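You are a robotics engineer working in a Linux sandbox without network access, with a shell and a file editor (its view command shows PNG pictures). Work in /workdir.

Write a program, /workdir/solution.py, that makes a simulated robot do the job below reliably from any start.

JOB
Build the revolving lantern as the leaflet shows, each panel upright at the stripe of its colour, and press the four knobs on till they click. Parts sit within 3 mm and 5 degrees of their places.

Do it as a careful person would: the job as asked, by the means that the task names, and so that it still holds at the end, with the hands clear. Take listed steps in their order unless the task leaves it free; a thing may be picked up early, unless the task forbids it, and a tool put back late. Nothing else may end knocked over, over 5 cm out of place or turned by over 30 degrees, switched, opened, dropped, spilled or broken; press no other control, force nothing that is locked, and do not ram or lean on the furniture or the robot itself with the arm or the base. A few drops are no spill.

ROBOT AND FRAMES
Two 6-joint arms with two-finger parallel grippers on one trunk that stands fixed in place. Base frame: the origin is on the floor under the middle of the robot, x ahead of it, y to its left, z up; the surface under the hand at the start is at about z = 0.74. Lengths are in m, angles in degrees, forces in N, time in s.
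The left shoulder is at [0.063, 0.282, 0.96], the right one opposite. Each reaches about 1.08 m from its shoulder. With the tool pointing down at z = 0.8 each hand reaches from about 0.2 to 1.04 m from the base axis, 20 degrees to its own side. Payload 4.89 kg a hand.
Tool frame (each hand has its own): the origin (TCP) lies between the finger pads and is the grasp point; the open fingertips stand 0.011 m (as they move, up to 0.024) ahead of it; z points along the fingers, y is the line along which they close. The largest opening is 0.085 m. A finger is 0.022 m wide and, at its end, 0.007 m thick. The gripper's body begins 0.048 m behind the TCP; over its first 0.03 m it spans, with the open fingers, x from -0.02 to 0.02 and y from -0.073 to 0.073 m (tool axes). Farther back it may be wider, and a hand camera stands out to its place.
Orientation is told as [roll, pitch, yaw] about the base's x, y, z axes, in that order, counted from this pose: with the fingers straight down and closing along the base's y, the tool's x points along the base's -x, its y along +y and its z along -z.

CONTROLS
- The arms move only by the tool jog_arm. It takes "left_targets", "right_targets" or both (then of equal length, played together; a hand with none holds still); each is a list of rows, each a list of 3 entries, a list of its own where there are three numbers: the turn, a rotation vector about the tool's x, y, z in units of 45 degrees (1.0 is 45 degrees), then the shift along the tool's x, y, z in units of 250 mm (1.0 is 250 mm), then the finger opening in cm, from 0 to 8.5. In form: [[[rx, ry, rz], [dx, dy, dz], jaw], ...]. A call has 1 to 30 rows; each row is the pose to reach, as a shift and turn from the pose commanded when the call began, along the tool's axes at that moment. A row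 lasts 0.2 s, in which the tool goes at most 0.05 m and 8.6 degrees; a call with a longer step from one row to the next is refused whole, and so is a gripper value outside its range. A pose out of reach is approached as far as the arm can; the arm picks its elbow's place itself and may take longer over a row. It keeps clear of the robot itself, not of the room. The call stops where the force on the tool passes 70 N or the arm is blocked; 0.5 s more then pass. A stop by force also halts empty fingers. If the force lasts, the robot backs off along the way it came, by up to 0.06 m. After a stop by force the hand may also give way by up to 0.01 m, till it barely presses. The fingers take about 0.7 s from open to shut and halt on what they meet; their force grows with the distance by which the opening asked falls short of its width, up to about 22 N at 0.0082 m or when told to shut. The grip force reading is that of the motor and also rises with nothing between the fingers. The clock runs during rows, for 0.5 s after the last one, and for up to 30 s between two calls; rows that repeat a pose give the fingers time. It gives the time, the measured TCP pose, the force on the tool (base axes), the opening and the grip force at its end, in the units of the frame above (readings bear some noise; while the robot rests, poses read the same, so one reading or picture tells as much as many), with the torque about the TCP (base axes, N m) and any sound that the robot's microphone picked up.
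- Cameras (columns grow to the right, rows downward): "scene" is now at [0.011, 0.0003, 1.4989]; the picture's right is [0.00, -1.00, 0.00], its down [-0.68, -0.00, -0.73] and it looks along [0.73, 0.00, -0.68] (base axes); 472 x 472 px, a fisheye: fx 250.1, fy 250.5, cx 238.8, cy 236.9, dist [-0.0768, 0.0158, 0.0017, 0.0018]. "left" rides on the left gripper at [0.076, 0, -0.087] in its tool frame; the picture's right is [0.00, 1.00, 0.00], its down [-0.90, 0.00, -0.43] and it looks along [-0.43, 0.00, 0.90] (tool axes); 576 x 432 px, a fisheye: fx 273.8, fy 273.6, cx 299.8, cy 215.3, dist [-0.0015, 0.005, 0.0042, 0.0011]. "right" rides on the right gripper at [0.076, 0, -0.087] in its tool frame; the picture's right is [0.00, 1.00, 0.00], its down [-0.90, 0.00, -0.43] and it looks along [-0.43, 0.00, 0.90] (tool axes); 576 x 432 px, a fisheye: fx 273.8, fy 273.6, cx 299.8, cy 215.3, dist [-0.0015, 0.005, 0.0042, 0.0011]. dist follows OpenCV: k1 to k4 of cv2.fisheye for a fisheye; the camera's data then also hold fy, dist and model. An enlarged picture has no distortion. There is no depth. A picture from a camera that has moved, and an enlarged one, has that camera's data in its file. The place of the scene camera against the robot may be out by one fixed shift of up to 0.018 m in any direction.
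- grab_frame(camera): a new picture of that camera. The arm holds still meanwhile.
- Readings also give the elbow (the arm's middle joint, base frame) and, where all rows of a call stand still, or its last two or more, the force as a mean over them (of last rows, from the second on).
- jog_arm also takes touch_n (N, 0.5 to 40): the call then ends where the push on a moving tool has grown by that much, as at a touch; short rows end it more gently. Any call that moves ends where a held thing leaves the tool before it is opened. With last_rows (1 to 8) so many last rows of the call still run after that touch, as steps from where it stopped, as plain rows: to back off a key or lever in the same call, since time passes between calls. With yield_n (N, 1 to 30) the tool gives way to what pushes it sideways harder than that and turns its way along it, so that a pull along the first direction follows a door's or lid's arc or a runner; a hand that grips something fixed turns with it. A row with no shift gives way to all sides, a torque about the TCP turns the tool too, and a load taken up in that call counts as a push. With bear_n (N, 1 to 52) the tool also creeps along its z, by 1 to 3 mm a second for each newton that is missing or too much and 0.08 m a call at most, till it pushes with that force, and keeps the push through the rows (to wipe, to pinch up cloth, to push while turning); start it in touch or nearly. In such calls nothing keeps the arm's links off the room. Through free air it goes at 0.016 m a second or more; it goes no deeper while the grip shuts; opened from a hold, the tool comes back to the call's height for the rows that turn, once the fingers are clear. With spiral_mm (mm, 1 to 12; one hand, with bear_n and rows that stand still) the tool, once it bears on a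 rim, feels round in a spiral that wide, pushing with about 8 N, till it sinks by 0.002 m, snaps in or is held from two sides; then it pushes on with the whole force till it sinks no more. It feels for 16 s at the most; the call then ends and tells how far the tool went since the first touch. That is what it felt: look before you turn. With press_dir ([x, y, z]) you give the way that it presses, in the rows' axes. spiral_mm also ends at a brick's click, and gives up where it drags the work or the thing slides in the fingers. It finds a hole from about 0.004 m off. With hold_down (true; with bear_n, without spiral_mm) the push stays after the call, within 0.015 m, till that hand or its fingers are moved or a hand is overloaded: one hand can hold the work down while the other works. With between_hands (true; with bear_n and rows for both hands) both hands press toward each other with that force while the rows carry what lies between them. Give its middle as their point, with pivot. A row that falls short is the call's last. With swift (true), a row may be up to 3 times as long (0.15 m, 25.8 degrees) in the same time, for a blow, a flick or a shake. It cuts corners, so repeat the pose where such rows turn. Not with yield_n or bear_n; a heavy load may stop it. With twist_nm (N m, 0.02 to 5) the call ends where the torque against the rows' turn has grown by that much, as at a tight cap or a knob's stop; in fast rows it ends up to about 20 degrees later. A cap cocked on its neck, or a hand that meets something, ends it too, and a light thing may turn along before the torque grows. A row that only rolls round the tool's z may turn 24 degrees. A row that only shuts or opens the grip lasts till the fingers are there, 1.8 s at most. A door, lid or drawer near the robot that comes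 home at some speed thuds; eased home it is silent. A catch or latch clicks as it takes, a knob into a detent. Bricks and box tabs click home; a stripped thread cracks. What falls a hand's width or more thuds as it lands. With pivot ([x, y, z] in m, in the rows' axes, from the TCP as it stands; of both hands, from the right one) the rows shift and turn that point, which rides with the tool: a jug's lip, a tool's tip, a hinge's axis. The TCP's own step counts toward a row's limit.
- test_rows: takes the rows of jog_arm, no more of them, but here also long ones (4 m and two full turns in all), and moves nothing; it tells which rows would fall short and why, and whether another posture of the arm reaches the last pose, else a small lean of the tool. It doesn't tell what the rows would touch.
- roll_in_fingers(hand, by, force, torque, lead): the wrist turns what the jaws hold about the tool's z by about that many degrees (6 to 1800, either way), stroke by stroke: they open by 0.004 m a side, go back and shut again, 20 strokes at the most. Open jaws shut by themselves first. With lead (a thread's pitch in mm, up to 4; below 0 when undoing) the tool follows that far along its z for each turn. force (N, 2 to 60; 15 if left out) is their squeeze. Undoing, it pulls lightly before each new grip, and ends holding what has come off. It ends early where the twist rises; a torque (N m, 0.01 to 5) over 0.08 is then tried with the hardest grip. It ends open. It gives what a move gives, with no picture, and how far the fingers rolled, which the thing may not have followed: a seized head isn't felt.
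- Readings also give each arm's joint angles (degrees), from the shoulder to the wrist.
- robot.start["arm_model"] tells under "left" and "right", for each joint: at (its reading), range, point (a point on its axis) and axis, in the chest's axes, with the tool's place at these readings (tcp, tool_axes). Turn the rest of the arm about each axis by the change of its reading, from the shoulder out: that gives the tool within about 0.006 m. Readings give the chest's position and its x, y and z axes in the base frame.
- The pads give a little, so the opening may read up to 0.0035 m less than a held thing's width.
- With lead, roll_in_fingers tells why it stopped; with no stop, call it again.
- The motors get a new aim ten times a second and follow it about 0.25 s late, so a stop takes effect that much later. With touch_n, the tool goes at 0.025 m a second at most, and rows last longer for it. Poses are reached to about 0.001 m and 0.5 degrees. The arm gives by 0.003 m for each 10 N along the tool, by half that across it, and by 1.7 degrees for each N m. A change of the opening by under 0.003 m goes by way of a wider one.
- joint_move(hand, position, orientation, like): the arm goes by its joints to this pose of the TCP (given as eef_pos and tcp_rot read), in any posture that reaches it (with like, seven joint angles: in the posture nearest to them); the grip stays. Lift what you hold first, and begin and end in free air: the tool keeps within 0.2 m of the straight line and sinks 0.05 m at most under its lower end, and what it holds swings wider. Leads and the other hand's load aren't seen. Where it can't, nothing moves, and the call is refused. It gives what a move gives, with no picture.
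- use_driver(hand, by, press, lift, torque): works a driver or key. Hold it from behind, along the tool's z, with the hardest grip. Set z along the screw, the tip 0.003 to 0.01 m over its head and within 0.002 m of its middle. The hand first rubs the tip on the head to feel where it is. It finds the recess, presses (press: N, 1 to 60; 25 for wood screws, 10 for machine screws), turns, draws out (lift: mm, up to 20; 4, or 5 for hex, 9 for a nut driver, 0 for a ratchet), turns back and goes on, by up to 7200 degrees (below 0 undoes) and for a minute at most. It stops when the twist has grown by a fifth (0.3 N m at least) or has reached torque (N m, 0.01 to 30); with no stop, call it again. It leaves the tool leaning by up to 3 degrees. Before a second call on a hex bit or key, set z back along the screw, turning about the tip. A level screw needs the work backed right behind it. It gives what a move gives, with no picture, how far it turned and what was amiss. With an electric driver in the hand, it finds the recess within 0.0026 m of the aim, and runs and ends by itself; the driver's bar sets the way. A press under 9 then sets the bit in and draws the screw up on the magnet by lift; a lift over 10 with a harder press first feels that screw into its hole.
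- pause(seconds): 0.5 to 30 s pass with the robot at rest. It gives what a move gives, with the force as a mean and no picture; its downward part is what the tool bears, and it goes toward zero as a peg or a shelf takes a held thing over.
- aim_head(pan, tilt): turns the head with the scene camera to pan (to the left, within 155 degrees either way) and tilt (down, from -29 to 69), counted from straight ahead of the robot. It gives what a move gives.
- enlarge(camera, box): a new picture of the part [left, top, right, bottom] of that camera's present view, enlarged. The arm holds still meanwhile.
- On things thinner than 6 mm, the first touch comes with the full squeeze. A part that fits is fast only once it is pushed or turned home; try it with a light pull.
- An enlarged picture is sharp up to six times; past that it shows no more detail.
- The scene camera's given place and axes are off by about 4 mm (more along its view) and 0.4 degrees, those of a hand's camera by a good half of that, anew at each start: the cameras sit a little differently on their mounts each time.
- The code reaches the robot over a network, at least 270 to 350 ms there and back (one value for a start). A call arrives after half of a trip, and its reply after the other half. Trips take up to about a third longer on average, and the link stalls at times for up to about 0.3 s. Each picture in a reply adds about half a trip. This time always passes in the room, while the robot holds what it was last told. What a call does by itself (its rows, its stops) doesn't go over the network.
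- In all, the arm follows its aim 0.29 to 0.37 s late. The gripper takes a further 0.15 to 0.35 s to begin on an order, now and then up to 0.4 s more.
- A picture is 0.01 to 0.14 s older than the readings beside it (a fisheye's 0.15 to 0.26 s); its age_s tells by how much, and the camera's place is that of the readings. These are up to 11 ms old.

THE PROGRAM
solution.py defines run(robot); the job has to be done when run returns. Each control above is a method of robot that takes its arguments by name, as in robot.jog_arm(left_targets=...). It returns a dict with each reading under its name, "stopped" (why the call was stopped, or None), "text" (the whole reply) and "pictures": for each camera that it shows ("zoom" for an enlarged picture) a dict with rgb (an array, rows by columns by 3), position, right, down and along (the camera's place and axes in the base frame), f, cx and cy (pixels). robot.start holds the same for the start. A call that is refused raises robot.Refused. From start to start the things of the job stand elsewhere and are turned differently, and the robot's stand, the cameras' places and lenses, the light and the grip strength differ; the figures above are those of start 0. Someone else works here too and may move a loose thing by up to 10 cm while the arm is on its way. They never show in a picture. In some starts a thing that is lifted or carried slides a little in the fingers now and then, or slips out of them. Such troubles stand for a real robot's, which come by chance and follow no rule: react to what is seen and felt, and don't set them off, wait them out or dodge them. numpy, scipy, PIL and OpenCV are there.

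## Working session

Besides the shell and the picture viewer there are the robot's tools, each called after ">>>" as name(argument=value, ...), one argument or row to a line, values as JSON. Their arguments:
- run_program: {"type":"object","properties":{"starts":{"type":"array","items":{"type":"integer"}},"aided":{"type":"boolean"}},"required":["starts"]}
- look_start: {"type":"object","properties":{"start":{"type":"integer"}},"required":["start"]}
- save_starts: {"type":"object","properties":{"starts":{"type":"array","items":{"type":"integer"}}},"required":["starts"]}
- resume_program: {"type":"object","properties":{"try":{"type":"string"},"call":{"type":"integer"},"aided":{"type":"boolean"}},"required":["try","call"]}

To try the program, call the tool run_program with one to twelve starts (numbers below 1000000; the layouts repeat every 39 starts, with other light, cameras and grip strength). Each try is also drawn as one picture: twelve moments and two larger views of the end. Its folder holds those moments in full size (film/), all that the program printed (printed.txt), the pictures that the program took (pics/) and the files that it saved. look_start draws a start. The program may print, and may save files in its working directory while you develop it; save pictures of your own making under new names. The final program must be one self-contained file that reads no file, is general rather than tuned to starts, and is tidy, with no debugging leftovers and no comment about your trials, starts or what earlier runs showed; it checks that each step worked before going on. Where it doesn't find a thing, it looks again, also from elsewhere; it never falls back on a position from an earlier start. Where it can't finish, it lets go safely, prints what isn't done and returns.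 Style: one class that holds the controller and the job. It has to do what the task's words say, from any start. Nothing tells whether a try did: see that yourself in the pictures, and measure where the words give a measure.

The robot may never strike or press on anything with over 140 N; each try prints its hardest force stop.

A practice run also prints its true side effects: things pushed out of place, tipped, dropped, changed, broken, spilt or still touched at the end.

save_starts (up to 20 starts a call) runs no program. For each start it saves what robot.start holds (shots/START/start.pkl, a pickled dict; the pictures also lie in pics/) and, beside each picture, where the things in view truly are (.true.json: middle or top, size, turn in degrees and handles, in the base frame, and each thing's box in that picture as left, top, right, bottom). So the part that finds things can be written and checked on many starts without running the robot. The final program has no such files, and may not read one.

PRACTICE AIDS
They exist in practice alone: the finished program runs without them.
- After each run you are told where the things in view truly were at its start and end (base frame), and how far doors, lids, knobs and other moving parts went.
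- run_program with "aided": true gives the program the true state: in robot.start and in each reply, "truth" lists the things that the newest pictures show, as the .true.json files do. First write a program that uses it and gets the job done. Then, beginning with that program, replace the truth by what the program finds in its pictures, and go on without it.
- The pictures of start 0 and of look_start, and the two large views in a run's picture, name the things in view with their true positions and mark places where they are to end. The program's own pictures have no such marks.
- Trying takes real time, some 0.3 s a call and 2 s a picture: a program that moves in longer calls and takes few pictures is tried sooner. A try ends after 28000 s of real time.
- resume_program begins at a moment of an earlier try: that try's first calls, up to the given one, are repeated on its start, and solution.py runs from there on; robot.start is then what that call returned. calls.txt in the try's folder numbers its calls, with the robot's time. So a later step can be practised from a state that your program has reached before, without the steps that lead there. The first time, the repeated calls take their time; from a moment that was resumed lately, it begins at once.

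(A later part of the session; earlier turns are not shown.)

```bash
cd /workdir && cat src/b_shapes.py src/c_vision.py
```

```text
# ---------------------------------------------------------------------------------------- edges
# An edge point is a row: place, direction, the normals of its two faces, and its sort.

CREASE, SMOOTH, MARK, WHITE_LINE = range(4)


def line(start, end, first, second, sort=CREASE):
    start, end = np.array(start, float) * MM, np.array(end, float) * MM
    count = int(np.clip(np.linalg.norm(end - start) / 0.002, 3, 20))
    return [np.r_[start + (end - start) * t, unit(end - start), first, second, sort]
            for t in (np.arange(count) + 0.75) / (count + 0.5)]


def rectangle(x, y):
    """Its corners, anticlockwise; a single number n stands for the range (-n, n)."""
    (x0, x1), (y0, y1) = [(-r, r) if np.isscalar(r) else r for r in (x, y)]
    return [(x0, y0), (x1, y0), (x1, y1), (x0, y1)]


def quarter_turned(corners, quarters):
    return [tuple(carry(pose_at(yaw=90 * quarters), (x, y, 0))[:2]) for x, y in corners]


def sides(corners):
    return list(zip(corners, corners[1:] + corners[:1]))


def prism(corners, bottom, top):
    """The edges of an upright prism; its body lies to the left of the way round its corners."""
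    walls = [unit(np.array([b[1] - a[1], a[0] - b[0], 0.0])) for a, b in sides(corners)]
    rows = []
    for k, (a, b) in enumerate(sides(corners)):
        rows += line((*a, bottom), (*a, top), walls[k - 1], walls[k])
        rows += line((*a, top), (*b, top), walls[k], Z)
        rows += line((*a, bottom), (*b, bottom), walls[k], -Z)
    return rows


def marking(corners, height, sort=MARK):
    """An outline on a level face; a white line has its white to the left of the way round."""
    return [row for a, b in sides(corners) for row in line((*a, height), (*b, height), Z, Z, sort)]


def ring(radius, height, middle=(0, 0), below=(0, 1), above=(0, 1), sort=MARK):
    """A level circle; the normals of its faces are given as (outward, upward)."""
    rows = []
    for angle in np.linspace(0, 2 * np.pi, int(np.clip(4 * radius, 12, 72)), False):
        out = np.array([np.cos(angle), np.sin(angle), 0])
        rows.append(np.r_[(radius * out + (*middle, height)) * MM, np.cross(Z, out),
                          below[0] * out + below[1] * Z, above[0] * out + above[1] * Z, sort])
    return rows


def slopes(profile):
    """The normals, as (outward, upward), along a profile of (radius, height) from the bottom."""
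    return [unit(np.array([b[1] - a[1], a[0] - b[0]], float)) for a, b in zip(profile, profile[1:])]


def rims(profile):
    normals = slopes(profile)
    return [row for corner, below, above in zip(profile[1:], normals, normals[1:])
            for row in ring(*corner, (0, 0), below, above, SMOOTH if below @ above > 0.6 else CREASE)]


def flanks(profile, eye):
    """The straight pieces of a turned body's outline, as seen from the eye."""
    rows = []
    for (a, b), (out, up) in zip(zip(profile, profile[1:]), slopes(profile)):
        cosine = (a[0] * MM * out - up * (eye[2] - a[1] * MM)) / (out * np.hypot(*eye[:2]) + 1e-9)
        for side in (1, -1) if abs(cosine) < 1 else ():
            angle = np.arctan2(eye[1], eye[0]) + side * np.arccos(cosine)
            ray = np.array([np.cos(angle), np.sin(angle), 0])
            normal, toward = out * ray + up * Z, 0.05 * unit(eye)
            rows += line(a[0] * ray + a[1] * Z, b[0] * ray + b[1] * Z,
                         normal + toward, normal - toward, SMOOTH)
    return rows


# --------------------------------------------------------------------------------------- shapes
# Each shape stands on its z = 0. Probes are places (x, y, z) with the colour that shows there.

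FLOOR_TOP, CORNER, TENON, POST_TOP, PIN_TOP = 30, 65, 19, 152, 171
CANDLE_HOLE = (0, -23)
STRIPES = ("green", "blue", "red", "yellow")
CORNERS = rectangle(CORNER, CORNER)
POST_SLOTS = (-78, -26, 26, 78)
PANEL_SLOTS = (-63, -21, 21, 63)


def shape(solids, edges=(), profiles=(), probes=(), period=None, symmetry=None):
    """A turned shape has no period; another looks the same after a turn by its period."""
    edges = list(edges) + [row for profile in profiles for row in rims(profile)]
    return Record(solids=solids, edges=np.array(edges), profiles=profiles, probes=probes,
                  period=period, skeleton=skeleton(solids))


def probes(colour, height, places):
    return [(x, y, height, colour) for x, y in places]


def around(radius, count=8):
    return [(radius * np.cos(a), radius * np.sin(a)) for a in np.linspace(0, 2 * np.pi, count, False)]


def floor_shape():
    edges = prism(rectangle(90, 90), 0, FLOOR_TOP) + ring(13.3, FLOOR_TOP, CANDLE_HOLE)
    marks = probes("red", FLOOR_TOP, rectangle(45, 45) + rectangle(80, 80))
    for k, colour in enumerate(STRIPES):
        socket = rectangle(*[(CORNER - 6.7, CORNER + 6.7)] * 2)
        edges += marking(quarter_turned(socket, k), FLOOR_TOP)
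        edges += marking(quarter_turned(rectangle((72, 87), 50), k), FLOOR_TOP, WHITE_LINE)
        edges += marking(quarter_turned(rectangle((74, 85), 48)[::-1], k), FLOOR_TOP, WHITE_LINE)
        marks += probes(colour, FLOOR_TOP, quarter_turned([(79.5, y) for y in (-42, -20, 20, 42)], k))
    return shape([block(90, 90, (0, FLOOR_TOP)), rod(1.6, (FLOOR_TOP, 137))], edges,
                 probes=marks, period=360)


def post_shape():
    """The grooves face +x and +y."""
    section = [(-9, -9), (9, -9), (9, -2.8), (3, -2.8), (3, 2.8), (9, 2.8), (9, 9), (2.8, 9),
               (2.8, 3), (-2.8, 3), (-2.8, 9), (-9, 9)]
    return shape([block(9, 9, (TENON, POST_TOP)), block(6, 6, (0, TENON)),
                  rod(2.7, (POST_TOP, PIN_TOP))],
                 prism(section, TENON, POST_TOP) + prism(rectangle(6, 6), 0, TENON),
                 [[(2.7, POST_TOP), (2.7, PIN_TOP - 3.5), (1.2, PIN_TOP), (0, PIN_TOP)]], period=360)


def frame_shape():
    edges = prism(rectangle(79, 79), 0, 9) + prism(rectangle(51, 51)[::-1], 0, 9)
    edges += [row for corner in CORNERS for row in ring(3.8, 9, corner)]
    bars = [block((51, 79), 79, (0, 9)), block((-79, -51), 79, (0, 9)),
            block(51, (51, 79), (0, 9)), block(51, (-79, -51), (0, 9))]
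    marks = []
    for k in range(4):
        marks += probes("red", 9, quarter_turned([(56, 0), (74, 0), (65, 35), (65, -35), (74, 74)], k))
        marks += probes("table", 0, quarter_turned([(35, 35), (92, 45), (92, -45)], k))
    return shape(bars, edges, probes=marks, period=90)


def holder_shape(x, y, height, marks):
    """A wooden block with bare table round it."""
    marks = marks + probes("wood", height, rectangle(x - 5, y - 5) + [(0, y - 5), (0, 5 - y)])
    marks += probes("table", 0, rectangle(x + 14, y + 14))
    return shape([block(x, y, (0, height))], prism(rectangle(x, y), 0, height),
                 probes=marks, period=180)


KNOB_PROFILE = [(0, 0), (9.2, 0), (9.5, 3), (9.5, 10), (7.4, 16), (3.4, 20), (0, 24)]
SHAPES = {
    "floor": floor_shape(),
    "post": post_shape(),
    "frame": frame_shape(),
    "panel": shape([block(2, 61, (0, 130))], prism(rectangle(2, 61), 0, 130), period=180),
    "candle": shape([rod(12, (0, 38))], profiles=[[(0, 0), (12, 0), (12, 38), (0, 38)]],
                    probes=probes("wax", 20, around(5, 4)) + probes("wax", 38, around(7, 6))
                    + probes("bare", 19, around(28))),
    "drum": shape([rod(41.5, (0, 70)), rod(7, (70, 89))],
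                  profiles=[[(0, 0), (41.5, 0), (41.5, 70), (0, 70)], [(7, 72), (7, 89), (0, 89)]],
                  probes=probes("yellow", 68, around(18, 7) + around(30, 11))
                  + probes("other", 68, around(50))),
    "knob": shape([rod(9.4, (0, 12)), rod(5, (12, 21))], profiles=[KNOB_PROFILE],
                  probes=probes("yellow", 10, around(4, 4)) + probes("table", 0, around(27))),
    "post block": holder_shape(30, 105, 30, probes(
        "wood", 30, product((-22, 22), (-52, 0, 52))) + probes(
        "table", 0, product((-44, 44), (-52, 0, 52)))),
    "rack": holder_shape(85, 75, 26, probes(
        "paint", 134, product(PANEL_SLOTS, (-50, 0, 50))) + probes(
        "wood", 26, product((-42, 42), (-69, 69)))),
}


# --------------------------------------------------------------------------------------- vision
# A shot is an undistorted picture with its camera's pose, and the solids that may hide things.

def project(shot, points):
    local = (points - shot.pose[:3, 3]) @ shot.pose[:3, :3]
    return shot.centre + shot.focal * local[..., :2] / np.maximum(local[..., 2:], 0.01)


def sample(image, pixels):
    """An image's values at an array of (column, row); zero outside it."""
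    flat = pixels.reshape(len(pixels), -1, 2).astype(np.float32)
    return cv2.remap(image, flat, None, cv2.INTER_LINEAR).reshape(pixels.shape[:-1] + image.shape[2:])


def in_view(shot, pixels, border=5):
    return ((pixels > border) & (pixels < np.array(shot.size) - border)).all(-1)


def colour_maps(image, table):
    """How well each pixel shows each colour, given the colour in which the table appears."""
    balanced = cv2.GaussianBlur(image, (0, 0), 0.7) / np.float32(table)
    hue, saturation, value = cv2.split(cv2.cvtColor(balanced, cv2.COLOR_RGB2HSV))

    def ramp(values, low, high):
        return np.clip((values - low) / (high - low), 0, 1)

    def tint(middle, width, least):
        return (ramp(abs(wrap(hue - middle)), width + 4, width - 2) * ramp(value, 0.08, 0.16)
                * ramp(saturation, least - 0.1, least + 0.05))

    maps = {"red": tint(358, 14, 0.3), "wood": tint(26, 8, 0.45), "yellow": tint(46, 8, 0.5),
            "green": tint(135, 30, 0.35), "blue": tint(220, 20, 0.35),
            "table": ramp(saturation, 0.22, 0.12) * ramp(value, 0.4, 0.6)}
    maps["paint"] = np.max([maps[colour] for colour in STRIPES], axis=0)
    maps["other"] = 1 - maps["yellow"]
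    nearby = cv2.blur(balanced * maps["table"][..., None], (45, 45))
    contrast = balanced * cv2.blur(maps["table"], (45, 45))[..., None] / (nearby + 1e-4)
    warm = ramp(contrast[..., 0] - contrast[..., 2], 0.03, 0.07)
    maps["wax"] = (np.maximum(warm, ramp(contrast.mean(2), 1.05, 1.11))
                   * ramp(saturation, 0.33, 0.25) * ramp(value, 0.5, 0.65))
    maps["bare"] = maps["table"] * (1 - maps["wax"])
    return maps


def search_table(form, shots, height, count):
    """The best few places on the table for a shape by its colours, as (score, pose)."""
    cell = 0.003
    xs, ys = np.arange(0.45, 1.25, cell), np.arange(-0.85, 0.85, cell)
    grid = np.stack(np.meshgrid(xs, ys, [height], indexing="ij"), -1)[:, :, 0]
    layers = {}
    for z, colour in {probe[2:] for probe in form.probes}:
        total, views = np.zeros(grid.shape[:2], np.float32), 0.3
        for shot in shots:
            pixels = project(shot, grid + z * MM * Z)
            seen = sample(shot.open, pixels)
            total, views = total + seen * sample(shot.colours[colour], pixels), views + seen
        layers[z, colour] = np.pad(total / np.maximum(views - 0.3, 0.5), 50)
    colours = [probe[3] for probe in form.probes]
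    best, best_yaw = np.zeros(grid.shape[:2]), np.zeros(grid.shape[:2])
    for yaw in np.arange(0, form.period or 1, 4):
        sums = dict.fromkeys(colours, 0)
        for x, y, z, colour in form.probes:
            row, column = 50 + np.rint(carry(pose_at(yaw=yaw), (x, y, 0))[:2] * MM / cell).astype(int)
            sums[colour] = sums[colour] + layers[z, colour][row:row + len(xs), column:column + len(ys)]
        score = np.prod([sums[c] / colours.count(c) for c in sums], axis=0) ** (1 / len(sums))
        best_yaw[score > best] = yaw
        best = np.maximum(best, score)
    best = cv2.GaussianBlur(best, (0, 0), 0.8)
    found = []
    for _ in range(count):
        peak = np.unravel_index(best.argmax(), best.shape)
        found.append((best[peak], pose_at(grid[peak], wrap(best_yaw[peak], form.period or 360))))
        best[np.linalg.norm(grid - grid[peak], axis=-1) < form.skeleton[:, :2].max() + 0.008] = 0
    return found


def visible_edges(form, pose, shot):
    """The edge points of a shape that a shot should show, with whether each is a bold edge."""
    eye = carry(inverse(pose), shot.pose[:3, 3])
    rows = np.array([*form.edges, *(row for p in form.profiles for row in flanks(p, eye))])
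    points, first, second, sort = rows[:, :3], rows[:, 6:9], rows[:, 9:12], rows[:, 12]
    toward = unit(eye - points)
    facing = ((first * toward).sum(1) > 0).astype(int) + ((second * toward).sum(1) > 0)
    keep = (facing == 1) | ((facing == 2) & (sort != SMOOTH))
    keep &= ~hidden(points + 0.0004 * (first + second), eye, form.solids)
    keep &= in_view(shot, project(shot, carry(pose, points)))
    keep &= abs((rows[:, 3:6] * toward).sum(1)) < 0.985
    keep[keep] = ~hidden(carry(pose, points[keep]), shot.pose[:3, 3], shot.blockers, 0.0005)
    return rows[keep], ((facing == 1) | (sort >= MARK))[keep]


def edge_pixels(shot, pose, rows):
    """Where edge points fall in a shot, and the edges' normals there."""
    pixels = project(shot, carry(pose, rows[:, :3]))
    along = unit(project(shot, carry(pose, rows[:, :3] + 1e-4 * rows[:, 3:6])) - pixels)
    return pixels, np.stack([along[:, 1], -along[:, 0]], 1)


def edge_motion(shot, pose, rows, pivot):
    """How many pixels edge points move across their edges for each nudge about the pivot."""
    pixels, normals = edge_pixels(shot, pose, rows)
    moves = pivot @ nudge(1e-5 * np.eye(6)) @ inverse(pivot) @ pose
    return np.stack([((project(shot, carry(move, rows[:, :3])) - pixels) * normals).sum(1)
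                     for move in moves], 1) / 1e-5


def find_edges(shot, pose, rows, reach):
    """For each edge point the way to the likeliest edge across it, in pixels, and its weight."""
    pixels, normals = edge_pixels(shot, pose, rows)
    steps = np.arange(-reach - 1, reach + 1.01, 0.5)
    places = pixels[:, None] + steps[:, None] * normals[:, None]
    by_column, by_row = sample(shot.slopes[0], places), sample(shot.slopes[1], places)
    across = by_column * normals[:, None, :1] + by_row * normals[:, None, 1:]
    along = by_row * normals[:, None, :1] - by_column * normals[:, None, 1:]
    strength = np.linalg.norm(across, axis=2)
    white = rows[:, 12] == WHITE_LINE
    strength[white] = np.maximum(across[white].sum(2), 0)
    middle, before, after = strength[:, 1:-1], strength[:, :-2], strength[:, 2:]
    is_peak = (middle >= before) & (middle > after)
    is_peak &= middle > 2 * np.linalg.norm(along[:, 1:-1], axis=2)
    merit = is_peak * np.sqrt(middle) * np.exp(-0.5 * (steps[1:-1] / reach) ** 2)
    pick = np.arange(len(rows)), merit.argmax(1)
    middle, before, after = middle[pick], before[pick], after[pick]
    offset = steps[1:-1][pick[1]] + 0.25 * (before - after) / (before - 2 * middle + after - 1e-6)
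    weight = is_peak[pick] * np.clip((middle - 1.2) / 3, 0, 1)
    return np.where(weight > 0, offset, 0), weight


def search_edges(form, pose, shots, spread, pivot):
    """Poses within twice the spread at which the shape's bold edges fall best on the pictures'."""
    views = []
    for shot in shots:
        rows, bold = visible_edges(form, pose, shot)
        if bold.sum() > 5:
            views.append((shot, rows[bold][::bold.sum() // 120 + 1]))
    if not views:
        return []
    motion = np.concatenate([edge_motion(shot, pose, rows, pivot) for shot, rows in views])
    speed = np.sqrt((motion ** 2).mean(0)) * 1.4 + 1e-6
    step = 1.5
    while np.prod(2 * np.rint(2 * spread * speed / step) + 1) > 5000:
        step *= 1.3
    ticks = [np.arange(-n, n + 1) * step for n in np.rint(2 * spread * speed / step)]
    trials = np.array(list(product(*ticks))) / speed
    while True:
        moves = pivot @ nudge(trials) @ inverse(pivot) @ pose
        score = 0
        for shot, rows in views:
            normals = edge_pixels(shot, pose, rows)[1]
            doubled = np.stack([normals[:, 0] ** 2 - normals[:, 1] ** 2, 2 * normals.prod(1)], 1)
            points = rows[:, :3] @ moves[:, :3, :3].transpose(0, 2, 1) + moves[:, None, :3, 3]
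            field = cv2.GaussianBlur(shot.field, (0, 0), 0.5 * step)
            score = score + (sample(field, project(shot, points)) * doubled).sum((1, 2))
        score = score * np.exp(-0.015 * ((trials / (spread + 1e-9)) ** 2).sum(1))
        chosen = []
        for k in np.argsort(-score)[:400]:
            if all(abs((trials[k] - trials[j]) * speed).max() > 1.5 * step for j in chosen):
                chosen.append(k)
                if len(chosen) == 6:
                    break
        if step < 2.5:
            return list(moves[chosen[:3]])
        step /= 2
        ticks = [(-step, 0, step) if wide else (0,) for wide in 2 * spread * speed > step]
        trials = (trials[chosen, None] + np.array(list(product(*ticks))) / speed).reshape(-1, 6)


def refine_edges(form, pose, guess, shots, spread, pivot):
    """Pulls a shape's edges onto the pictures'; gives the pose and the share of edges that fit."""
    free = spread > 0
    for reach in (4, 3, 2, 2, 1.5):
        motions, offsets, weights, counted = [], [], [], []
        for shot in shots:
            rows, bold = visible_edges(form, pose, shot)
            if bold.sum() > 5:
                offset, weight = find_edges(shot, pose, rows, reach)
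                motions.append(edge_motion(shot, pose, rows, pivot)[:, free])
                offsets.append(offset)
                weights.append(weight * np.where(bold, 1, 0.3 * (reach < 3)))
                counted.append(bold)
        if not motions:
            return Record(pose=pose, match=0.0)
        motion, offset, weight, bold = map(np.concatenate, (motions, offsets, weights, counted))
        moved = inverse(pivot) @ pose @ inverse(guess) @ pivot
        moved = np.r_[moved[:3, 3], Rotation.from_matrix(moved[:3, :3]).as_rotvec()][free]
        step = np.zeros(6)
        for _ in range(5):
            trust = 0.5 * weight / (1 + ((offset - motion @ step[free]) / (0.35 * reach)) ** 2)
            step[free] = np.linalg.solve(
                motion.T @ (motion * trust[:, None]) + np.diag(spread[free] ** -2.0),
                motion.T @ (offset * trust) - moved / spread[free] ** 2)
        pose = pivot @ nudge(step) @ inverse(pivot) @ pose
    return Record(pose=pose, match=np.minimum(3 * weight[bold], 1).mean())


def fit_shape(form, guess, shots, spread, pivot=None):
    """A shape's pose in the shots near a guess, and the share of its edges that were found.

    The spread is the guess's doubt along and about the axes of the pivot, in mm and degrees.
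    """
    pivot = guess if pivot is None else pivot
    spread = np.r_[np.array(spread[:3]) * MM, np.radians(spread[3:])]
    starts = [guess] + search_edges(form, guess, shots, spread, pivot)
    return max((refine_edges(form, start, guess, shots, spread, pivot) for start in starts),
               key=lambda fit: fit.match)


def make_shot(picture, correction, blockers):
    """A shot from an enlarged picture, with the images that the edge searches work on."""
    given = pose_at(picture["position"])
    axes = np.array([picture["right"], picture["down"], picture["along"]]).T
    given[:3, :3] = Rotation.from_matrix(axes).as_matrix()
    image = np.asarray(picture["rgb"], np.float32)
    smooth = cv2.GaussianBlur(image, (0, 0), 0.9)
    slopes = [cv2.Scharr(smooth, -1, *order) / 32 for order in ((1, 0), (0, 1))]
    xx, yy, xy = [(slopes[a] * slopes[b]).sum(2) for a, b in ((0, 0), (1, 1), (0, 1))]
    return Record(given=given, pose=given @ correction, focal=picture["f"], image=image,
                  centre=np.array([picture["cx"], picture["cy"]]), size=image.shape[1::-1],
                  slopes=slopes, field=np.dstack([xx - yy, 2 * xy]) / (xx + yy + 16)[..., None],
                  blockers=blockers)


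def add_colours(shot, height):
    """Gives a shot of the table its colour maps, and a map of where no hand is in the way."""
    pixels = np.stack(np.meshgrid(*[np.arange(0, n, 4) + 1.5 for n in shot.size]), -1)
    rays = np.dstack([(pixels - shot.centre) / shot.focal, np.ones(pixels.shape[:2])])
    rays = rays @ shot.pose[:3, :3].T
    eye = shot.pose[:3, 3]
    ground = eye + rays * (height - eye[2]) / np.minimum(rays[..., 2:], -0.05)
    free = ~hidden(ground.reshape(-1, 3), eye, shot.blockers, 0.002).reshape(pixels.shape[:2])
    shot.open = cv2.resize(free.astype(np.float32), shot.size)
    small = shot.image[1::4, 1::4]
    pale = free & (small.min(2) > 0.72 * small.max(2)) & (small.max(2) > 70)
    shot.colours = colour_maps(shot.image, np.median(small[pale], axis=0) if pale.any() else 200)
```

```bash
cd /workdir && cat off.py t1.py lay.py mont.py; cat solution.py; nproc; free -g
```

```text
import json,glob,time,sys,pickle
exec(''.join(open(f).read() for f in ('src/a_geom.py','src/b_shapes.py','src/c_vision.py')))
np.set_printoptions(precision=4,suppress=True,linewidth=150)
def pic(f):
    d=json.load(open(f.replace('.png','.json'))); d['rgb']=cv2.imread(f)[:,:,::-1].copy(); return d
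def shot_of(f,opening=.085,corr=np.eye(4),extra=[]):
    s=make_shot(pic(f),corr,[]); s.blockers=placed(s.given@inverse(CAMERA_MOUNT),gripper_solids(opening)[:-3])+extra; return s
def overlay(shot,items,scale=1):
    im=np.ascontiguousarray(shot.image[:,:,::-1].astype(np.uint8)); im=cv2.resize(im,None,fx=scale,fy=scale,interpolation=cv2.INTER_CUBIC)
    for form,pose in items:
        rows,bold=visible_edges(form,pose,shot)
        if len(rows)==0: continue
        px,_=edge_pixels(shot,pose,rows); off,w=find_edges(shot,pose,rows,1.5)
        for p,b,ww in zip(px,bold,w):
            cv2.circle(im,tuple((((p+.5)*scale-.5)*16).astype(int).tolist()),20,((0,255,0) if b else (255,255,0)) if ww>.15 else ((255,0,255) if b else (255,0,0)),-1,cv2.LINE_AA,4)
    return im
def tile(ims,cols):
    ims=ims+[ims[0]*0]*(-len(ims)%cols); return np.vstack([np.hstack(ims[i:i+cols]) for i in range(0,len(ims),cols)])
exec(open('off.py').read())
from lay import things
names={'candle':'stub candle','drum':'picture drum','knob':'corner knob','frame':'top frame','post block':'grooved post','rack':'panel','floor':'lantern floor'}
for s in (2,3,9,11,15,17):
    S=[shot_of(f'runs/007_start{s}/pics/{k:03d}_zoom.png') for k in (2,4,8,10)]
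    for x in S: add_colours(x,.74)
    o=f'{s}:'
    for k,n in names.items():
        T=[t for t in things(s) if t['name'].endswith(n)]; P=np.array([t['centre'][:2] for t in T]).reshape(-1,2)
        if k in('post block','rack'): P=P.mean(0)[None]
        t0=time.time(); F=search_table(SHAPES[k],S,.74,{'knob':5,'candle':4}.get(k,1))
        if k=='rack': F.append((F[0][0],F[0][1]@pose_at(yaw=90)))
        o+=f' | {k}'
        for sc,p in F:
            fs=[fit_shape(SHAPES[k],p,[x],(5,5,0,0,0,3 if SHAPES[k].period else 0)) for x in S]; ms=[f.match for f in fs if f.match>0]
            f=max(fs,key=lambda f:f.match); p=f.pose
            o+=f" {sc:.2f}/{np.mean(ms or 0):.2f}/{(np.linalg.norm(P-p[:2,3],axis=1).min()*1000 if len(P) else 0):.0f}"
    print(o)
import json,pickle,sys
def things(s):
    T={}
    for c in ['scene','left','right']:
        for t in json.load(open(f'shots/{s}/pics/000_{c}.true.json'))['things']:
            T[(t['name'],tuple(t['centre']))]=t
    return list(T.values())
if __name__=='__main__':
  sizes={}
  for s in range(20):
    st=pickle.load(open(f'shots/{s}/start.pkl','rb'))
    print(s,'L',st['left_eef_pos'],st['left_tcp_rot'],'R',st['right_eef_pos'],st['right_tcp_rot'],st['head pan, tilt'])
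    o=''
    for t in things(s):
        sizes.setdefault(t['name'],set()).add((tuple(t['size']),tuple(t['foot_top_z'])))
        o+=f"{t['name'].split()[0][:3]}{t['name'].split()[-1][:3]}({t['centre'][0]:.2f},{t['centre'][1]:.2f},{t['yaw']:.0f}) "
    print('   ',o)
  for k,v in sizes.items(): print(k,v)
import cv2,sys,numpy as np
# usage: mont.py out cols size files...
out=sys.argv[1]; cols=int(sys.argv[2]); sz=int(sys.argv[3]); fs=sys.argv[4:]
ims=[]
for f in fs:
    im=cv2.imread(f); s=sz/max(im.shape[:2]); im=cv2.resize(im,None,fx=s,fy=s,interpolation=cv2.INTER_AREA if s<1 else cv2.INTER_CUBIC)
    ims.append((f,im))
H=max(i.shape[0] for _,i in ims); W=max(i.shape[1] for _,i in ims)
rows=(len(ims)+cols-1)//cols
M=np.zeros((rows*H,cols*W,3),np.uint8)
for k,(f,im) in enumerate(ims):
    r,c=divmod(k,cols); M[r*H:r*H+im.shape[0],c*W:c*W+im.shape[1]]=im
    p=f.split('/'); lab=(p[-3][-10:]+'/' if len(p)>2 else '')+p[-1][:-4]
    cv2.putText(M,lab,(c*W+3,r*H+13),0,0.42,(0,0,0),3); cv2.putText(M,lab,(c*W+3,r*H+13),0,0.42,(0,255,255),1)
cv2.imwrite(out,M)
import numpy as np, cv2, time, pickle
from scipy.spatial.transform import Rotation as Rot
R0=np.diag([-1.,1.,-1.])
def ori(yaw=0,pitch=0,roll=0): return Rot.from_euler('xyz',[roll,pitch,yaw],degrees=True).as_matrix()@R0
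class B:
    def __init__(s,robot):
        s.robot=robot; s.r=dict(robot.start); s.jaw={h:min(8.5,robot.start[h+'_finger_gap']*100) for h in('left','right')}
    def up(s,r):
        s.r.update(r); return r
    def pose(s,h):
        a=s.r[h+'_tcp_rot']; return np.array(s.r[h+'_eef_pos']),ori(a[2],a[1],a[0])
    def rows(s,h,p,R,jaw,step=0.04,turn=8):
        p0,Ra=s.pose(h)
        if R is None: R=Ra
        d=Ra.T@(np.array(p)-p0); rv=Rot.from_matrix(Ra.T@R).as_rotvec()
        n=int(max(1,np.ceil(np.linalg.norm(d)/step),np.ceil(np.degrees(np.linalg.norm(rv))/turn)))
        return [[(rv*k/n/(np.pi/4)).tolist(),(d*k/n/.25).tolist(),jaw] for k in range(1,n+1)]
    def go(s,h,p,R=None,jaw=None,step=0.04,hold=1,v=True,**kw):
        if jaw is not None: s.jaw[h]=jaw
        if R is None: R=s.pose(h)[1]
        while True:
            rows=s.rows(h,p,R,s.jaw[h],step)
            rows+= [rows[-1]]*hold
            t=time.time()
            r=s.up(s.robot.jog_arm(**{h+'_targets':rows[:30]},**kw))
            if len(rows)<=30 or r['stopped']: break
        if v: s.show(h,r,p)
        return r
    def show(s,h,r,p=None):
        print(h[0],'t',r['time'],'p',r[h+'_eef_pos'],'err',None if p is None else ((np.array(r[h+'_eef_pos'])-p)*1000).round(1),'rot',r[h+'_tcp_rot'],'F',r[h+'_ft_force'],'T',r[h+'_wrist_torque'],'gap',r[h+'_finger_gap'],r[h+'_grasp_force'],'stop',r['stopped'],list(r.get('pictures',{})))
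    def zoom(s,h,P,half=60):
        p,R=s.pose(h)
        c=p+R@np.array([.076,0,-.087]); A=np.array([[0,1,0],[-.9029,0,-.43],[-.43,0,.9029]])@R.T
        q=A@(np.array(P)-c); th=np.arctan2(np.hypot(q[0],q[1]),q[2]); u=np.array([299.8,215.3])+273.8*th*q[:2]/np.hypot(q[0],q[1])
        box=[int(max(0,u[0]-half)),int(max(0,u[1]-half)),int(min(576,u[0]+half)),int(min(432,u[1]+half))]
        return s.robot.enlarge(camera=h,box=box)
import builtins
_log=open('log.txt','w')
def print(*a): builtins.print(*a,file=_log,flush=True)
def look(b,h,P,yaw,pitch,dist,half,off=12):
    R=ori(yaw,pitch); a=np.radians(25.5-off); d=R@np.array([-np.sin(a),0,np.cos(a)])
    p=np.array(P)-d*dist-R@np.array([.076,0,-.087])
    b.go(h,p,R,hold=2)
    b.up(b.robot.pause(seconds=.5))
    return b.zoom(h,P,half)
def run(robot):
    b=B(robot); rng=np.random.default_rng(0)
    P0=np.array([0.85,-0.05,0.98])
    b.go('right',P0,ori(0),jaw=3,hold=4,v=False)
    b.up(robot.pause(seconds=1)); P0=b.pose('right')[0]*1000; cmd=P0.copy(); R=ori(0)
    def mv(offs,**kw):
        nonlocal cmd
        rows=[[[0,0,0],(R.T@np.array(o)/250).tolist(),3] for o in offs]
        b.up(robot.jog_arm(right_targets=rows,**kw)); cmd=cmd+offs[-1]
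        return b.pose('right')[0]*1000-cmd
    def test(name,f,n=10,**kw):
        E=np.array([mv(f(k),**kw) for k in range(n)])
        print(name,'mean',E.mean(0).round(2),'std',E.std(0).round(2)); print('   ',E[:,0].round(1),E[:,1].round(1))
    rd=lambda k:np.r_[rng.uniform(-1,1,2),(-1)**k*4]
    def lin(d,n,h=0): return [d*min(1,j/n) for j in range(1,n+1+h)]
    test('lin4',lambda k:lin(rd(k),4))
    test('lin4 hold4',lambda k:lin(rd(k),4,4))
    test('lin4 touch',lambda k:lin(rd(k),4),touch_n=5)
    test('lin12',lambda k:lin(rd(k),12))
    def ease(d,n): return [d*(1-(1-j/n)**3) for j in range(1,n+1)]
    test('ease10',lambda k:ease(rd(k),10))
    test('ease10 big',lambda k:ease(rd(k)*10,10))
    test('lin big touch',lambda k:lin(rd(k)*[0,0,5],10),touch_n=5)
    test('x0.2',lambda k:[np.array([.2,0,0])],12)
    test('y0.2',lambda k:[np.array([0,.2,0])],12)
    test('small',lambda k:[np.r_[rng.uniform(-.7,.7,2),0]],12)
2
               total        used        free      shared  buff/cache   available
Mem:               3           0           3           0           0           3
Swap:              0           0           0
```

View /workdir/start0/pics/000_scene.png

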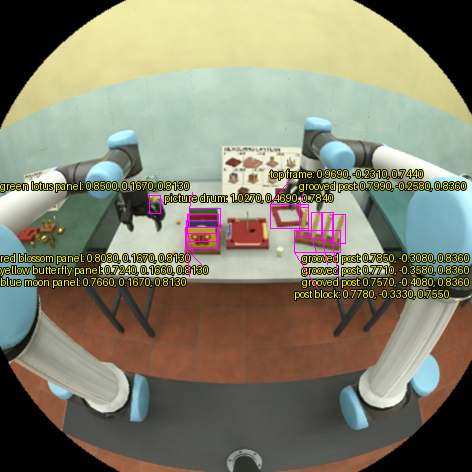

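```bash
cd /workdir && ls runs runs/007_start2 runs/007_start2/pics | head -80; cat ba1.py; python lay.py | head -60
```

```text
runs:
002_start1
003_start0
004_start0
005_start0
006_start0
007_start11
007_start15
007_start17
007_start2
007_start3
007_start9
008_start0

runs/007_start2:
calls.txt
film
film.png
log.txt
pics
printed.txt
solution.py

runs/007_start2/pics:
000_left.json
000_left.png
000_right.json
000_right.png
000_scene.json
000_scene.png
002_zoom.json
002_zoom.png
003_left.json
003_left.png
004_zoom.json
004_zoom.png
005_right.json
005_right.png
008_zoom.json
008_zoom.png
009_left.json
009_left.png
010_zoom.json
010_zoom.png
011_right.json
011_right.png
015_zoom.json
015_zoom.png
016_zoom.json
016_zoom.png
from vis0 import *
from scipy.ndimage import map_coordinates
src=open('ba0.py').read()
exec(src[src.index('def model'):src.index('for z in')]); exec(src[src.index('def find'):src.index('q=np.array')])
P='runs/005_start0/pics/'
out={}
for h,ks in (('right',(3,7,11,15,19)),('left',(34,38,41,45,49))):
  D=[load(P+f'{k:03d}_zoom.png') for k in ks]
  q=np.array([.8247,-.0204,.765,0.006,.072,.087,.05,.002]); c=np.zeros(6)
  for rng in (8,6,3,2,1.5):
    Pw,N=model(q); F=[find(d,Pw,N,c,rng) for d in D]
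    def res(x):
        Pw,_=model(x[:8]); cc=x[8:].copy()
        return np.concatenate([((proj(d,Pw,cc)-u)*n).sum(1)[ok] for d,(u,n,ok) in zip(D,F)])
    r=least_squares(res,np.r_[q,c],loss='soft_l1',f_scale=.3,x_scale=1e-3); q,c=r.x[:8],r.x[8:]
  print(h,q.round(5),(c[:3]*1000).round(2),np.degrees(c[3:6]).round(3),np.median(abs(r.fun)))
  for d,(u,n,ok) in zip(D,F):
    e=((proj(d,model(q)[0],c)-u)*n).sum(1)[ok]; print('  ',ok.sum(),np.linalg.lstsq(n[ok],e,rcond=None)[0].round(2),e.std().round(2))
  out[h]=np.r_[q,c]
np.savez('c1.npz',**out)
0 L [0.539, 0.2973, 1.0383] [0.0, 0.0, 0.0] R [0.6468, -0.201, 1.0301] [0.0, 0.0, 0.0] [0.2, 43.0]
    stucan(0.70,-0.15,117) picdru(1.03,0.47,104) gropos(0.80,-0.26,-105) gropos(0.79,-0.31,-105) gropos(0.77,-0.36,-105) gropos(0.76,-0.41,-105) redpan(0.81,0.17,-90) yelpan(0.72,0.17,-90) grepan(0.85,0.17,-90) blupan(0.77,0.17,-90) topfra(0.97,-0.23,-84) corkno(0.63,0.23,111) corkno(0.68,0.43,-81) corkno(0.91,0.31,56) corkno(0.71,0.29,76) posblo(0.78,-0.33,-105) 
1 L [0.5741, 0.2999, 1.0344] [0.0, 0.0, 0.0] R [0.4009, -0.6005, 1.0003] [0.0, 0.0, 0.0] [19.7, 30.8]
    stucan(0.80,-0.47,83) picdru(1.01,0.17,-21) gropos(0.77,-0.17,-111) gropos(0.76,-0.22,-111) gropos(0.74,-0.27,-111) gropos(0.72,-0.31,-111) redpan(0.75,0.20,-75) yelpan(0.67,0.18,-75) grepan(0.79,0.21,-75) blupan(0.71,0.19,-75) topfra(0.94,-0.33,38) corkno(0.75,0.41,154) corkno(0.88,0.29,-159) corkno(0.82,0.36,112) panblo(0.73,0.20,-75) 
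2 L [0.5378, 0.2531, 1.0391] [0.0, 0.0, 0.0] R [0.5202, -0.2086, 1.0657] [0.0, 0.0, 0.0] [-15.0, 38.1]
    stucan(0.81,-0.28,-75) picdru(0.91,0.38,153) gropos(0.72,-0.24,-94) gropos(0.72,-0.29,-94) gropos(0.71,-0.34,-94) gropos(0.71,-0.40,-94) redpan(0.94,0.10,-101) yelpan(0.86,0.11,-101) grepan(0.99,0.09,-101) blupan(0.90,0.10,-101) topfra(0.76,-0.59,-177) corkno(0.74,0.20,96) corkno(0.83,0.40,-4) corkno(0.87,0.23,-93) corkno(0.81,0.30,173) posblo(0.72,-0.32,-94) 
3 L [0.6131, 0.3555, 1.094] [0.0, 0.0, 0.0] R [0.5613, -0.2083, 1.0758] [0.0, 0.0, 0.0] [1.8, 40.2]
    stucan(0.98,-0.45,70) picdru(0.99,0.51,86) gropos(0.75,-0.07,-70) gropos(0.77,-0.12,-70) gropos(0.79,-0.17,-70) gropos(0.80,-0.22,-70) redpan(0.89,0.31,-84) yelpan(0.81,0.30,-84) grepan(0.93,0.32,-84) blupan(0.85,0.31,-84) topfra(1.06,-0.23,-130) corkno(0.76,0.46,172) corkno(0.79,0.59,175) corkno(0.73,0.35,-98) corkno(0.85,0.48,-101) posblo(0.78,-0.15,-70) 
4 L [0.66, 0.4282, 1.0672] [0.0, 0.0, 0.0] R [0.5811, -0.2119, 1.0325] [0.0, 0.0, 0.0] [23.7, 44.2]
    stucan(0.71,-0.23,-120) picdru(0.69,0.27,-135) gropos(0.78,-0.15,-88) gropos(0.78,-0.20,-88) gropos(0.78,-0.25,-88) gropos(0.78,-0.30,-88) redpan(0.89,0.22,-90) yelpan(0.81,0.22,-90) grepan(0.93,0.22,-90) blupan(0.85,0.22,-90) topfra(0.95,-0.22,61) corkno(0.64,0.39,-155) corkno(0.73,0.40,-138) corkno(0.89,0.41,-162) corkno(0.84,0.38,-14) posblo(0.78,-0.23,-88) 
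5 L [0.7133, 0.348, 1.0155] [0.0, 0.0, 0.0] R [0.4024, -0.6085, 0.997] [0.0, 0.0, 0.0] [-6.4, 45.6]
    stucan(0.90,-0.44,57) picdru(1.04,0.36,-104) gropos(0.75,-0.19,-70) gropos(0.77,-0.24,-70) gropos(0.78,-0.29,-70) gropos(0.80,-0.34,-70) redpan(0.80,0.19,-101) yelpan(0.72,0.20,-101) grepan(0.84,0.18,-101) blupan(0.76,0.20,-101) topfra(1.02,-0.30,-173) corkno(0.65,0.37,154) corkno(0.71,0.38,-135) corkno(0.75,0.33,19) corkno(0.82,0.32,68) panblo(0.78,0.19,-101) 
6 L [0.5607, 0.3577, 1.0573] [0.0, 0.0, 0.0] R [0.6176, -0.1759, 1.0065] [0.0, 0.0, 0.0] [7.7, 41.8]
    stucan(0.65,-0.24,-138) picdru(0.72,0.30,120) gropos(0.75,-0.20,-84) gropos(0.76,-0.25,-84) gropos(0.76,-0.30,-84) gropos(0.77,-0.35,-84) redpan(0.93,0.24,-89) yelpan(0.84,0.24,-89) grepan(0.97,0.24,-89) blupan(0.89,0.24,-89) topfra(0.93,-0.22,-54) corkno(0.67,0.40,-120) corkno(0.72,0.53,-152) corkno(0.81,0.43,-45) corkno(0.92,0.53,-102) posblo(0.76,-0.27,-84) 
7 L [0.5707, 0.1722, 1.0687] [0.0, 0.0, 0.0] R [0.3677, -0.6385, 0.9968] [0.0, 0.0, 0.0] [-16.6, 23.9]
    stucan(0.68,-0.38,-29) picdru(0.96,0.28,125) gropos(0.79,-0.27,-77) gropos(0.80,-0.32,-77) gropos(0.82,-0.37,-77) gropos(0.83,-0.42,-77) redpan(0.81,0.08,-86) yelpan(0.72,0.08,-86) grepan(0.85,0.09,-86) blupan(0.77,0.08,-86) topfra(0.78,-0.63,-1) corkno(0.74,0.19,106) corkno(0.78,0.33,-73) corkno(0.85,0.23,81) corkno(0.69,0.29,-111) panblo(0.79,0.08,-86) 
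8 L [0.6007, 0.3582, 1.0435] [0.0, 0.0, 0.0] R [0.5276, -0.1893, 1.0917] [0.0, 0.0, 0.0] [5.1, 40.5]
    stucan(0.84,-0.24,146) picdru(0.99,0.33,39) gropos(0.77,-0.12,-90) gropos(0.77,-0.17,-90) gropos(0.77,-0.22,-90) gropos(0.77,-0.28,-90) redpan(0.84,0.27,-90) yelpan(0.76,0.27,-90) grepan(0.89,0.27,-90) blupan(0.80,0.27,-90) topfra(1.01,-0.20,-50) corkno(0.70,0.31,-121) corkno(0.67,0.35,32) corkno(0.74,0.40,-73) corkno(0.78,0.49,30) panblo(0.83,0.27,-90) 
9 L [0.6676, 0.2984, 1.0663] [0.0, 0.0, 0.0] R [0.6089, -0.3336, 1.0982] [0.0, 0.0, 0.0] [11.5, 59.1]
    stucan(0.76,-0.56,-166) picdru(0.71,0.20,-163) gropos(0.71,-0.21,-73) gropos(0.72,-0.26,-73) gropos(0.74,-0.31,-73) gropos(0.76,-0.36,-73) redpan(0.96,0.21,-101) yelpan(0.88,0.23,-101) grepan(1.00,0.20,-101) blupan(0.92,0.22,-101) topfra(0.92,-0.32,58) corkno(0.66,0.30,-122) corkno(0.67,0.34,-21) corkno(0.76,0.34,97) corkno(0.84,0.42,97) posblo(0.73,-0.29,-73) 
10 L [0.5468, 0.3203, 1.0702] [0.0, 0.0, 0.0] R [0.6352, -0.261, 1.0345] [0.0, 0.0, 0.0] [4.3, 47.9]
    stucan(0.71,-0.18,163) picdru(0.91,0.37,22) gropos(0.77,-0.24,-91) gropos(0.77,-0.30,-91) gropos(0.77,-0.35,-91) gropos(0.77,-0.40,-91) redpan(0.88,0.17,-101) yelpan(0.80,0.19,-101) grepan(0.92,0.17,-101) blupan(0.84,0.18,-101) topfra(0.94,-0.29,43) corkno(0.70,0.29,37) corkno(0.65,0.45,121) corkno(0.66,0.20,-132) corkno(0.73,0.38,113) posblo(0.77,-0.32,-91) 
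11 L [0.5529, 0.2745, 1.0833] [0.0, 0.0, 0.0] R [0.5746, -0.1778, 1.0662] [0.0, 0.0, 0.0] [17.0, 18.5]
    stucan(0.77,-0.43,76) picdru(0.98,0.43,-14) gropos(0.73,-0.16,-63) gropos(0.75,-0.21,-63) gropos(0.78,-0.25,-63) gropos(0.80,-0.30,-63) redpan(0.89,0.24,-86) yelpan(0.81,0.23,-86) grepan(0.93,0.24,-86) blupan(0.85,0.23,-86) topfra(1.01,-0.29,52) corkno(0.71,0.22,-86) corkno(0.73,0.46,-124) corkno(0.82,0.43,-176) corkno(0.72,0.35,-117) posblo(0.77,-0.23,-63) 
12 L [0.6137, 0.3052, 1.0287] [0.0, 0.0, 0.0] R [0.6235, -0.2226, 1.0048] [0.0, 0.0, 0.0] [14.4, 53.8]
    stucan(0.82,-0.34,-102) picdru(0.95,0.47,133) gropos(0.70,-0.12,-69) gropos(0.71,-0.17,-69) gropos(0.73,-0.22,-69) gropos(0.75,-0.27,-69) redpan(0.78,0.27,-94) yelpan(0.70,0.28,-94) grepan(0.83,0.27,-94) blupan(0.74,0.27,-94) topfra(0.90,-0.13,-95) corkno(0.63,0.45,-144) corkno(0.67,0.49,-156) corkno(0.93,0.33,-72) corkno(0.78,0.47,-12) posblo(0.72,-0.20,-69) 
13 L [0.6613, 0.2857, 1.0733] [0.0, 0.0, 0.0] R [0.59, -0.1728, 1.0864] [0.0, 0.0, 0.0] [-4.3, 19.3]
    stucan(0.86,-0.31,-39) picdru(1.04,0.42,70) gropos(0.76,-0.17,-99) gropos(0.75,-0.23,-99) gropos(0.74,-0.28,-99) gropos(0.74,-0.33,-99) redpan(0.80,0.26,-77) yelpan(0.71,0.24,-77) grepan(0.84,0.27,-77) blupan(0.75,0.25,-77) topfra(0.96,-0.19,90) corkno(0.68,0.41,96) corkno(0.83,0.44,-88) corkno(0.93,0.38,-117) corkno(0.74,0.47,-13) panblo(0.78,0.26,-77) 
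14 L [0.6625, 0.2944, 1.0808] [0.0, 0.0, 0.0] R [0.5214, -0.2055, 1.0803] [0.0, 0.0, 0.0] [13.7, 55.1]
    stucan(0.78,-0.48,-18) picdru(0.75,0.48,-48) gropos(0.70,-0.21,-107) gropos(0.68,-0.27,-107) gropos(0.67,-0.32,-107) gropos(0.65,-0.36,-107) redpan(0.88,0.15,-75) yelpan(0.80,0.13,-75) grepan(0.92,0.16,-75) blupan(0.84,0.14,-75) topfra(0.93,-0.30,12) corkno(0.70,0.12,164) corkno(0.70,0.31,151) corkno(0.63,0.17,30) corkno(0.88,0.32,21) posblo(0.68,-0.29,-107) 
15 L [0.5359, 0.1642, 1.0357] [0.0, 0.0, 0.0] R [0.6378, -0.2218, 1.0051] [0.0, 0.0, 0.0] [-3.0, 41.1]
    stucan(0.65,-0.42,-152) picdru(1.06,0.33,30) gropos(0.76,-0.23,-87) gropos(0.76,-0.28,-87) gropos(0.76,-0.33,-87) gropos(0.77,-0.38,-87) redpan(0.93,0.12,-94) yelpan(0.85,0.12,-94) grepan(0.97,0.12,-94) blupan(0.89,0.12,-94) topfra(0.94,-0.27,171) corkno(0.76,0.07,-150) corkno(0.74,0.41,-26) corkno(0.66,0.19,154) corkno(0.73,0.30,38) posblo(0.76,-0.30,-87) 
16 L [0.6587, 0.2898, 1.0116] [0.0, 0.0, 0.0] R [0.5916, -0.1338, 0.9925] [0.0, 0.0, 0.0] [-0.4, 41.3]
    stucan(0.72,-0.11,-13) picdru(1.01,0.26,-142) gropos(0.84,-0.21,-98) gropos(0.84,-0.26,-98) gropos(0.83,-0.31,-98) gropos(0.82,-0.36,-98) redpan(0.83,0.19,-77) yelpan(0.75,0.17,-77) grepan(0.87,0.20,-77) blupan(0.79,0.18,-77) topfra(1.01,-0.23,-87) corkno(0.75,0.35,-106) corkno(0.92,0.44,159) corkno(0.83,0.34,-177) corkno(0.98,0.40,-144) panblo(0.81,0.19,-77) 
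17 L [0.6555, 0.2699, 1.0722] [0.0, 0.0, 0.0] R [0.6423, -0.2142, 1.0132] [0.0, 0.0, 0.0] [-0.9, 52.3]
    stucan(0.97,-0.38,-170) picdru(0.76,0.53,-92) gropos(0.67,-0.17,-98) gropos(0.67,-0.23,-98) gropos(0.66,-0.28,-98) gropos(0.65,-0.33,-98) redpan(0.87,0.25,-79) yelpan(0.79,0.24,-79) grepan(0.91,0.26,-79) blupan(0.83,0.24,-79) topfra(0.91,-0.19,178) corkno(0.71,0.32,-89) corkno(0.65,0.40,-56) corkno(0.86,0.41,-64) corkno(0.65,0.35,-11) posblo(0.66,-0.25,-98) 
18 L [0.6422, 0.2524, 1.1014] [0.0, 0.0, 0.0] R [0.5616, -0.2834, 1.0204] [0.0, 0.0, 0.0] [0.2, 39.9]
    stucan(0.87,-0.48,153) picdru(0.98,0.42,37) gropos(0.69,-0.17,-79) gropos(0.70,-0.22,-79) gropos(0.71,-0.27,-79) gropos(0.72,-0.32,-79) redpan(0.91,0.24,-84) yelpan(0.83,0.23,-84) grepan(0.95,0.24,-84) blupan(0.87,0.23,-84) topfra(0.92,-0.29,-30) corkno(0.75,0.28,-9) corkno(0.67,0.31,58) corkno(0.85,0.36,-59) corkno(0.78,0.37,17) posblo(0.70,-0.25,-79) 
19 L [0.5664, 0.2997, 1.0487] [0.0, 0.0, 0.0] R [0.5991, -0.2978, 1.0025] [0.0, 0.0, 0.0] [-4.8, 43.7]
    stucan(0.73,-0.44,-145) picdru(1.04,0.36,-92) gropos(0.67,-0.18,-88) gropos(0.67,-0.23,-88) gropos(0.67,-0.28,-88) gropos(0.67,-0.34,-88) redpan(0.92,0.17,-98) yelpan(0.84,0.18,-98) grepan(0.96,0.16,-98) blupan(0.88,0.18,-98) topfra(0.91,-0.34,64) corkno(0.76,0.38,68) corkno(0.76,0.44,22) corkno(0.77,0.20,-132) corkno(0.91,0.41,-111) posblo(0.67,-0.26,-88) 
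stub candle {((0.024, 0.024, 0.038), (0.74, 0.778))}
picture drum {((0.084, 0.084, 0.089), (0.74, 0.829))}
grooved post {((0.018, 0.018, 0.171), (0.751, 0.922))}
red blossom panel {((0.122, 0.004, 0.13), (0.748, 0.878))}
yellow butterfly panel {((0.122, 0.004, 0.13), (0.748, 0.878))}
green lotus panel {((0.122, 0.004, 0.13), (0.748, 0.878))}
blue moon panel {((0.122, 0.004, 0.13), (0.748, 0.878))}
top frame {((0.158, 0.158, 0.009), (0.74, 0.749))}
corner knob {((0.019, 0.019, 0.024), (0.74, 0.764))}
post block {((0.21, 0.06, 0.03), (0.74, 0.77))}
panel block {((0.15, 0.17, 0.026), (0.74, 0.766))}
```

```bash
cd /workdir && python mont.py pics/m.png 3 500 runs/007_start2/pics/002_zoom.png runs/007_start2/pics/004_zoom.png runs/007_start2/pics/008_zoom.png runs/007_start2/pics/010_zoom.png runs/007_start2/pics/015_zoom.png runs/007_start2/pics/016_zoom.png; cat runs/007_start2/solution.py | tail -30; ls runs/00[3-6]*/pics | tr '\n' ' ' | head -c 3000
```

```text
        return r
    def show(s,h,r,p=None):
        print(h[0],'t',r['time'],'p',r[h+'_eef_pos'],'err',None if p is None else ((np.array(r[h+'_eef_pos'])-p)*1000).round(1),'rot',r[h+'_tcp_rot'],'F',r[h+'_ft_force'],'T',r[h+'_wrist_torque'],'gap',r[h+'_finger_gap'],r[h+'_grasp_force'],'stop',r['stopped'],list(r.get('pictures',{})))
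    def zoom(s,h,P,half=60):
        p,R=s.pose(h)
        c=p+R@np.array([.076,0,-.087]); A=np.array([[0,1,0],[-.9029,0,-.43],[-.43,0,.9029]])@R.T
        q=A@(np.array(P)-c); th=np.arctan2(np.hypot(q[0],q[1]),q[2]); u=np.array([299.8,215.3])+273.8*th*q[:2]/np.hypot(q[0],q[1])
        box=[int(max(0,u[0]-half)),int(max(0,u[1]-half)),int(min(576,u[0]+half)),int(min(432,u[1]+half))]
        return s.robot.enlarge(camera=h,box=box)
import builtins
_log=open('log.txt','w')
def print(*a): builtins.print(*a,file=_log,flush=True)
def look(b,h,P,yaw,pitch,dist,half,off=12):
    R=ori(yaw,pitch); a=np.radians(25.5-off); d=R@np.array([-np.sin(a),0,np.cos(a)])
    p=np.array(P)-d*dist-R@np.array([.076,0,-.087])
    b.go(h,p,R,hold=2)
    b.up(b.robot.pause(seconds=.5))
    return b.zoom(h,P,half)
def run(robot):
    b=B(robot)
    def both(pl,pr):
        rl=b.rows('left',pl,ori(0),8.5); rr=b.rows('right',pr,ori(0),8.5); n=max(len(rl),len(rr))+2
        b.up(robot.jog_arm(left_targets=rl+[rl[-1]]*(n-len(rl)),right_targets=rr+[rr[-1]]*(n-len(rr))))
    for pl,pr in (([.80,.50,1.12],[.74,-.12,1.12]),([.74,.14,1.12],[.80,-.50,1.12])):
        both(pl,pr)
        for h in('left','right'):
            robot.enlarge(camera=h,box=[135,0,465,330]); robot.grab_frame(camera=h)
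    both([.45,.55,1.1],[.45,-.55,1.1])
    b.up(robot.aim_head(pan=0,tilt=42))
    robot.enlarge(camera='scene',box=[100,130,250,280]); robot.enlarge(camera='scene',box=[225,130,375,280])
runs/003_start0/pics: 000_left.json 000_left.png 000_right.json 000_right.png 000_scene.json 000_scene.png 001_zoom.json 001_zoom.png 002_zoom.json 002_zoom.png 003_zoom.json 003_zoom.png 004_zoom.json 004_zoom.png 005_zoom.json 005_zoom.png 006_zoom.json 006_zoom.png 007_zoom.json 007_zoom.png 008_zoom.json 008_zoom.png 009_zoom.json 009_zoom.png 010_zoom.json 010_zoom.png  runs/004_start0/pics: 000_left.json 000_left.png 000_right.json 000_right.png 000_scene.json 000_scene.png 005_zoom.json 005_zoom.png 009_zoom.json 009_zoom.png 013_zoom.json 013_zoom.png 017_zoom.json 017_zoom.png 020_zoom.json 020_zoom.png 024_zoom.json 024_zoom.png 027_zoom.json 027_zoom.png 028_zoom.json 028_zoom.png 030_zoom.json 030_zoom.png 033_zoom.json 033_zoom.png 037_zoom.json 037_zoom.png  runs/005_start0/pics: 000_left.json 000_left.png 000_right.json 000_right.png 000_scene.json 000_scene.png 003_zoom.json 003_zoom.png 007_zoom.json 007_zoom.png 011_zoom.json 011_zoom.png 015_zoom.json 015_zoom.png 019_zoom.json 019_zoom.png 022_zoom.json 022_zoom.png 026_zoom.json 026_zoom.png 034_zoom.json 034_zoom.png 038_zoom.json 038_zoom.png 041_zoom.json 041_zoom.png 045_zoom.json 045_zoom.png 049_zoom.json 049_zoom.png 054_zoom.json 054_zoom.png 056_zoom.json 056_zoom.png 061_zoom.json 061_zoom.png 065_zoom.json 065_zoom.png 066_zoom.json 066_zoom.png 067_zoom.json 067_zoom.png 070_zoom.json 070_zoom.png 071_zoom.json 071_zoom.png 072_zoom.json 072_zoom.png 087_zoom.json 087_zoom.png 089_zoom.json 089_zoom.png 090_zoom.json 090_zoom.png  runs/006_start0/pics: 000_left.json 000_left.png 000_right.json 000_right.png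 000_scene.json 000_scene.png 044_zoom.json 044_zoom.png 050_zoom.json 050_zoom.png 052_zoom.json 052_zoom.png 055_zoom.json 055_zoom.png 069_zoom.json 069_zoom.png 072_zoom.json 072_zoom.png 
```

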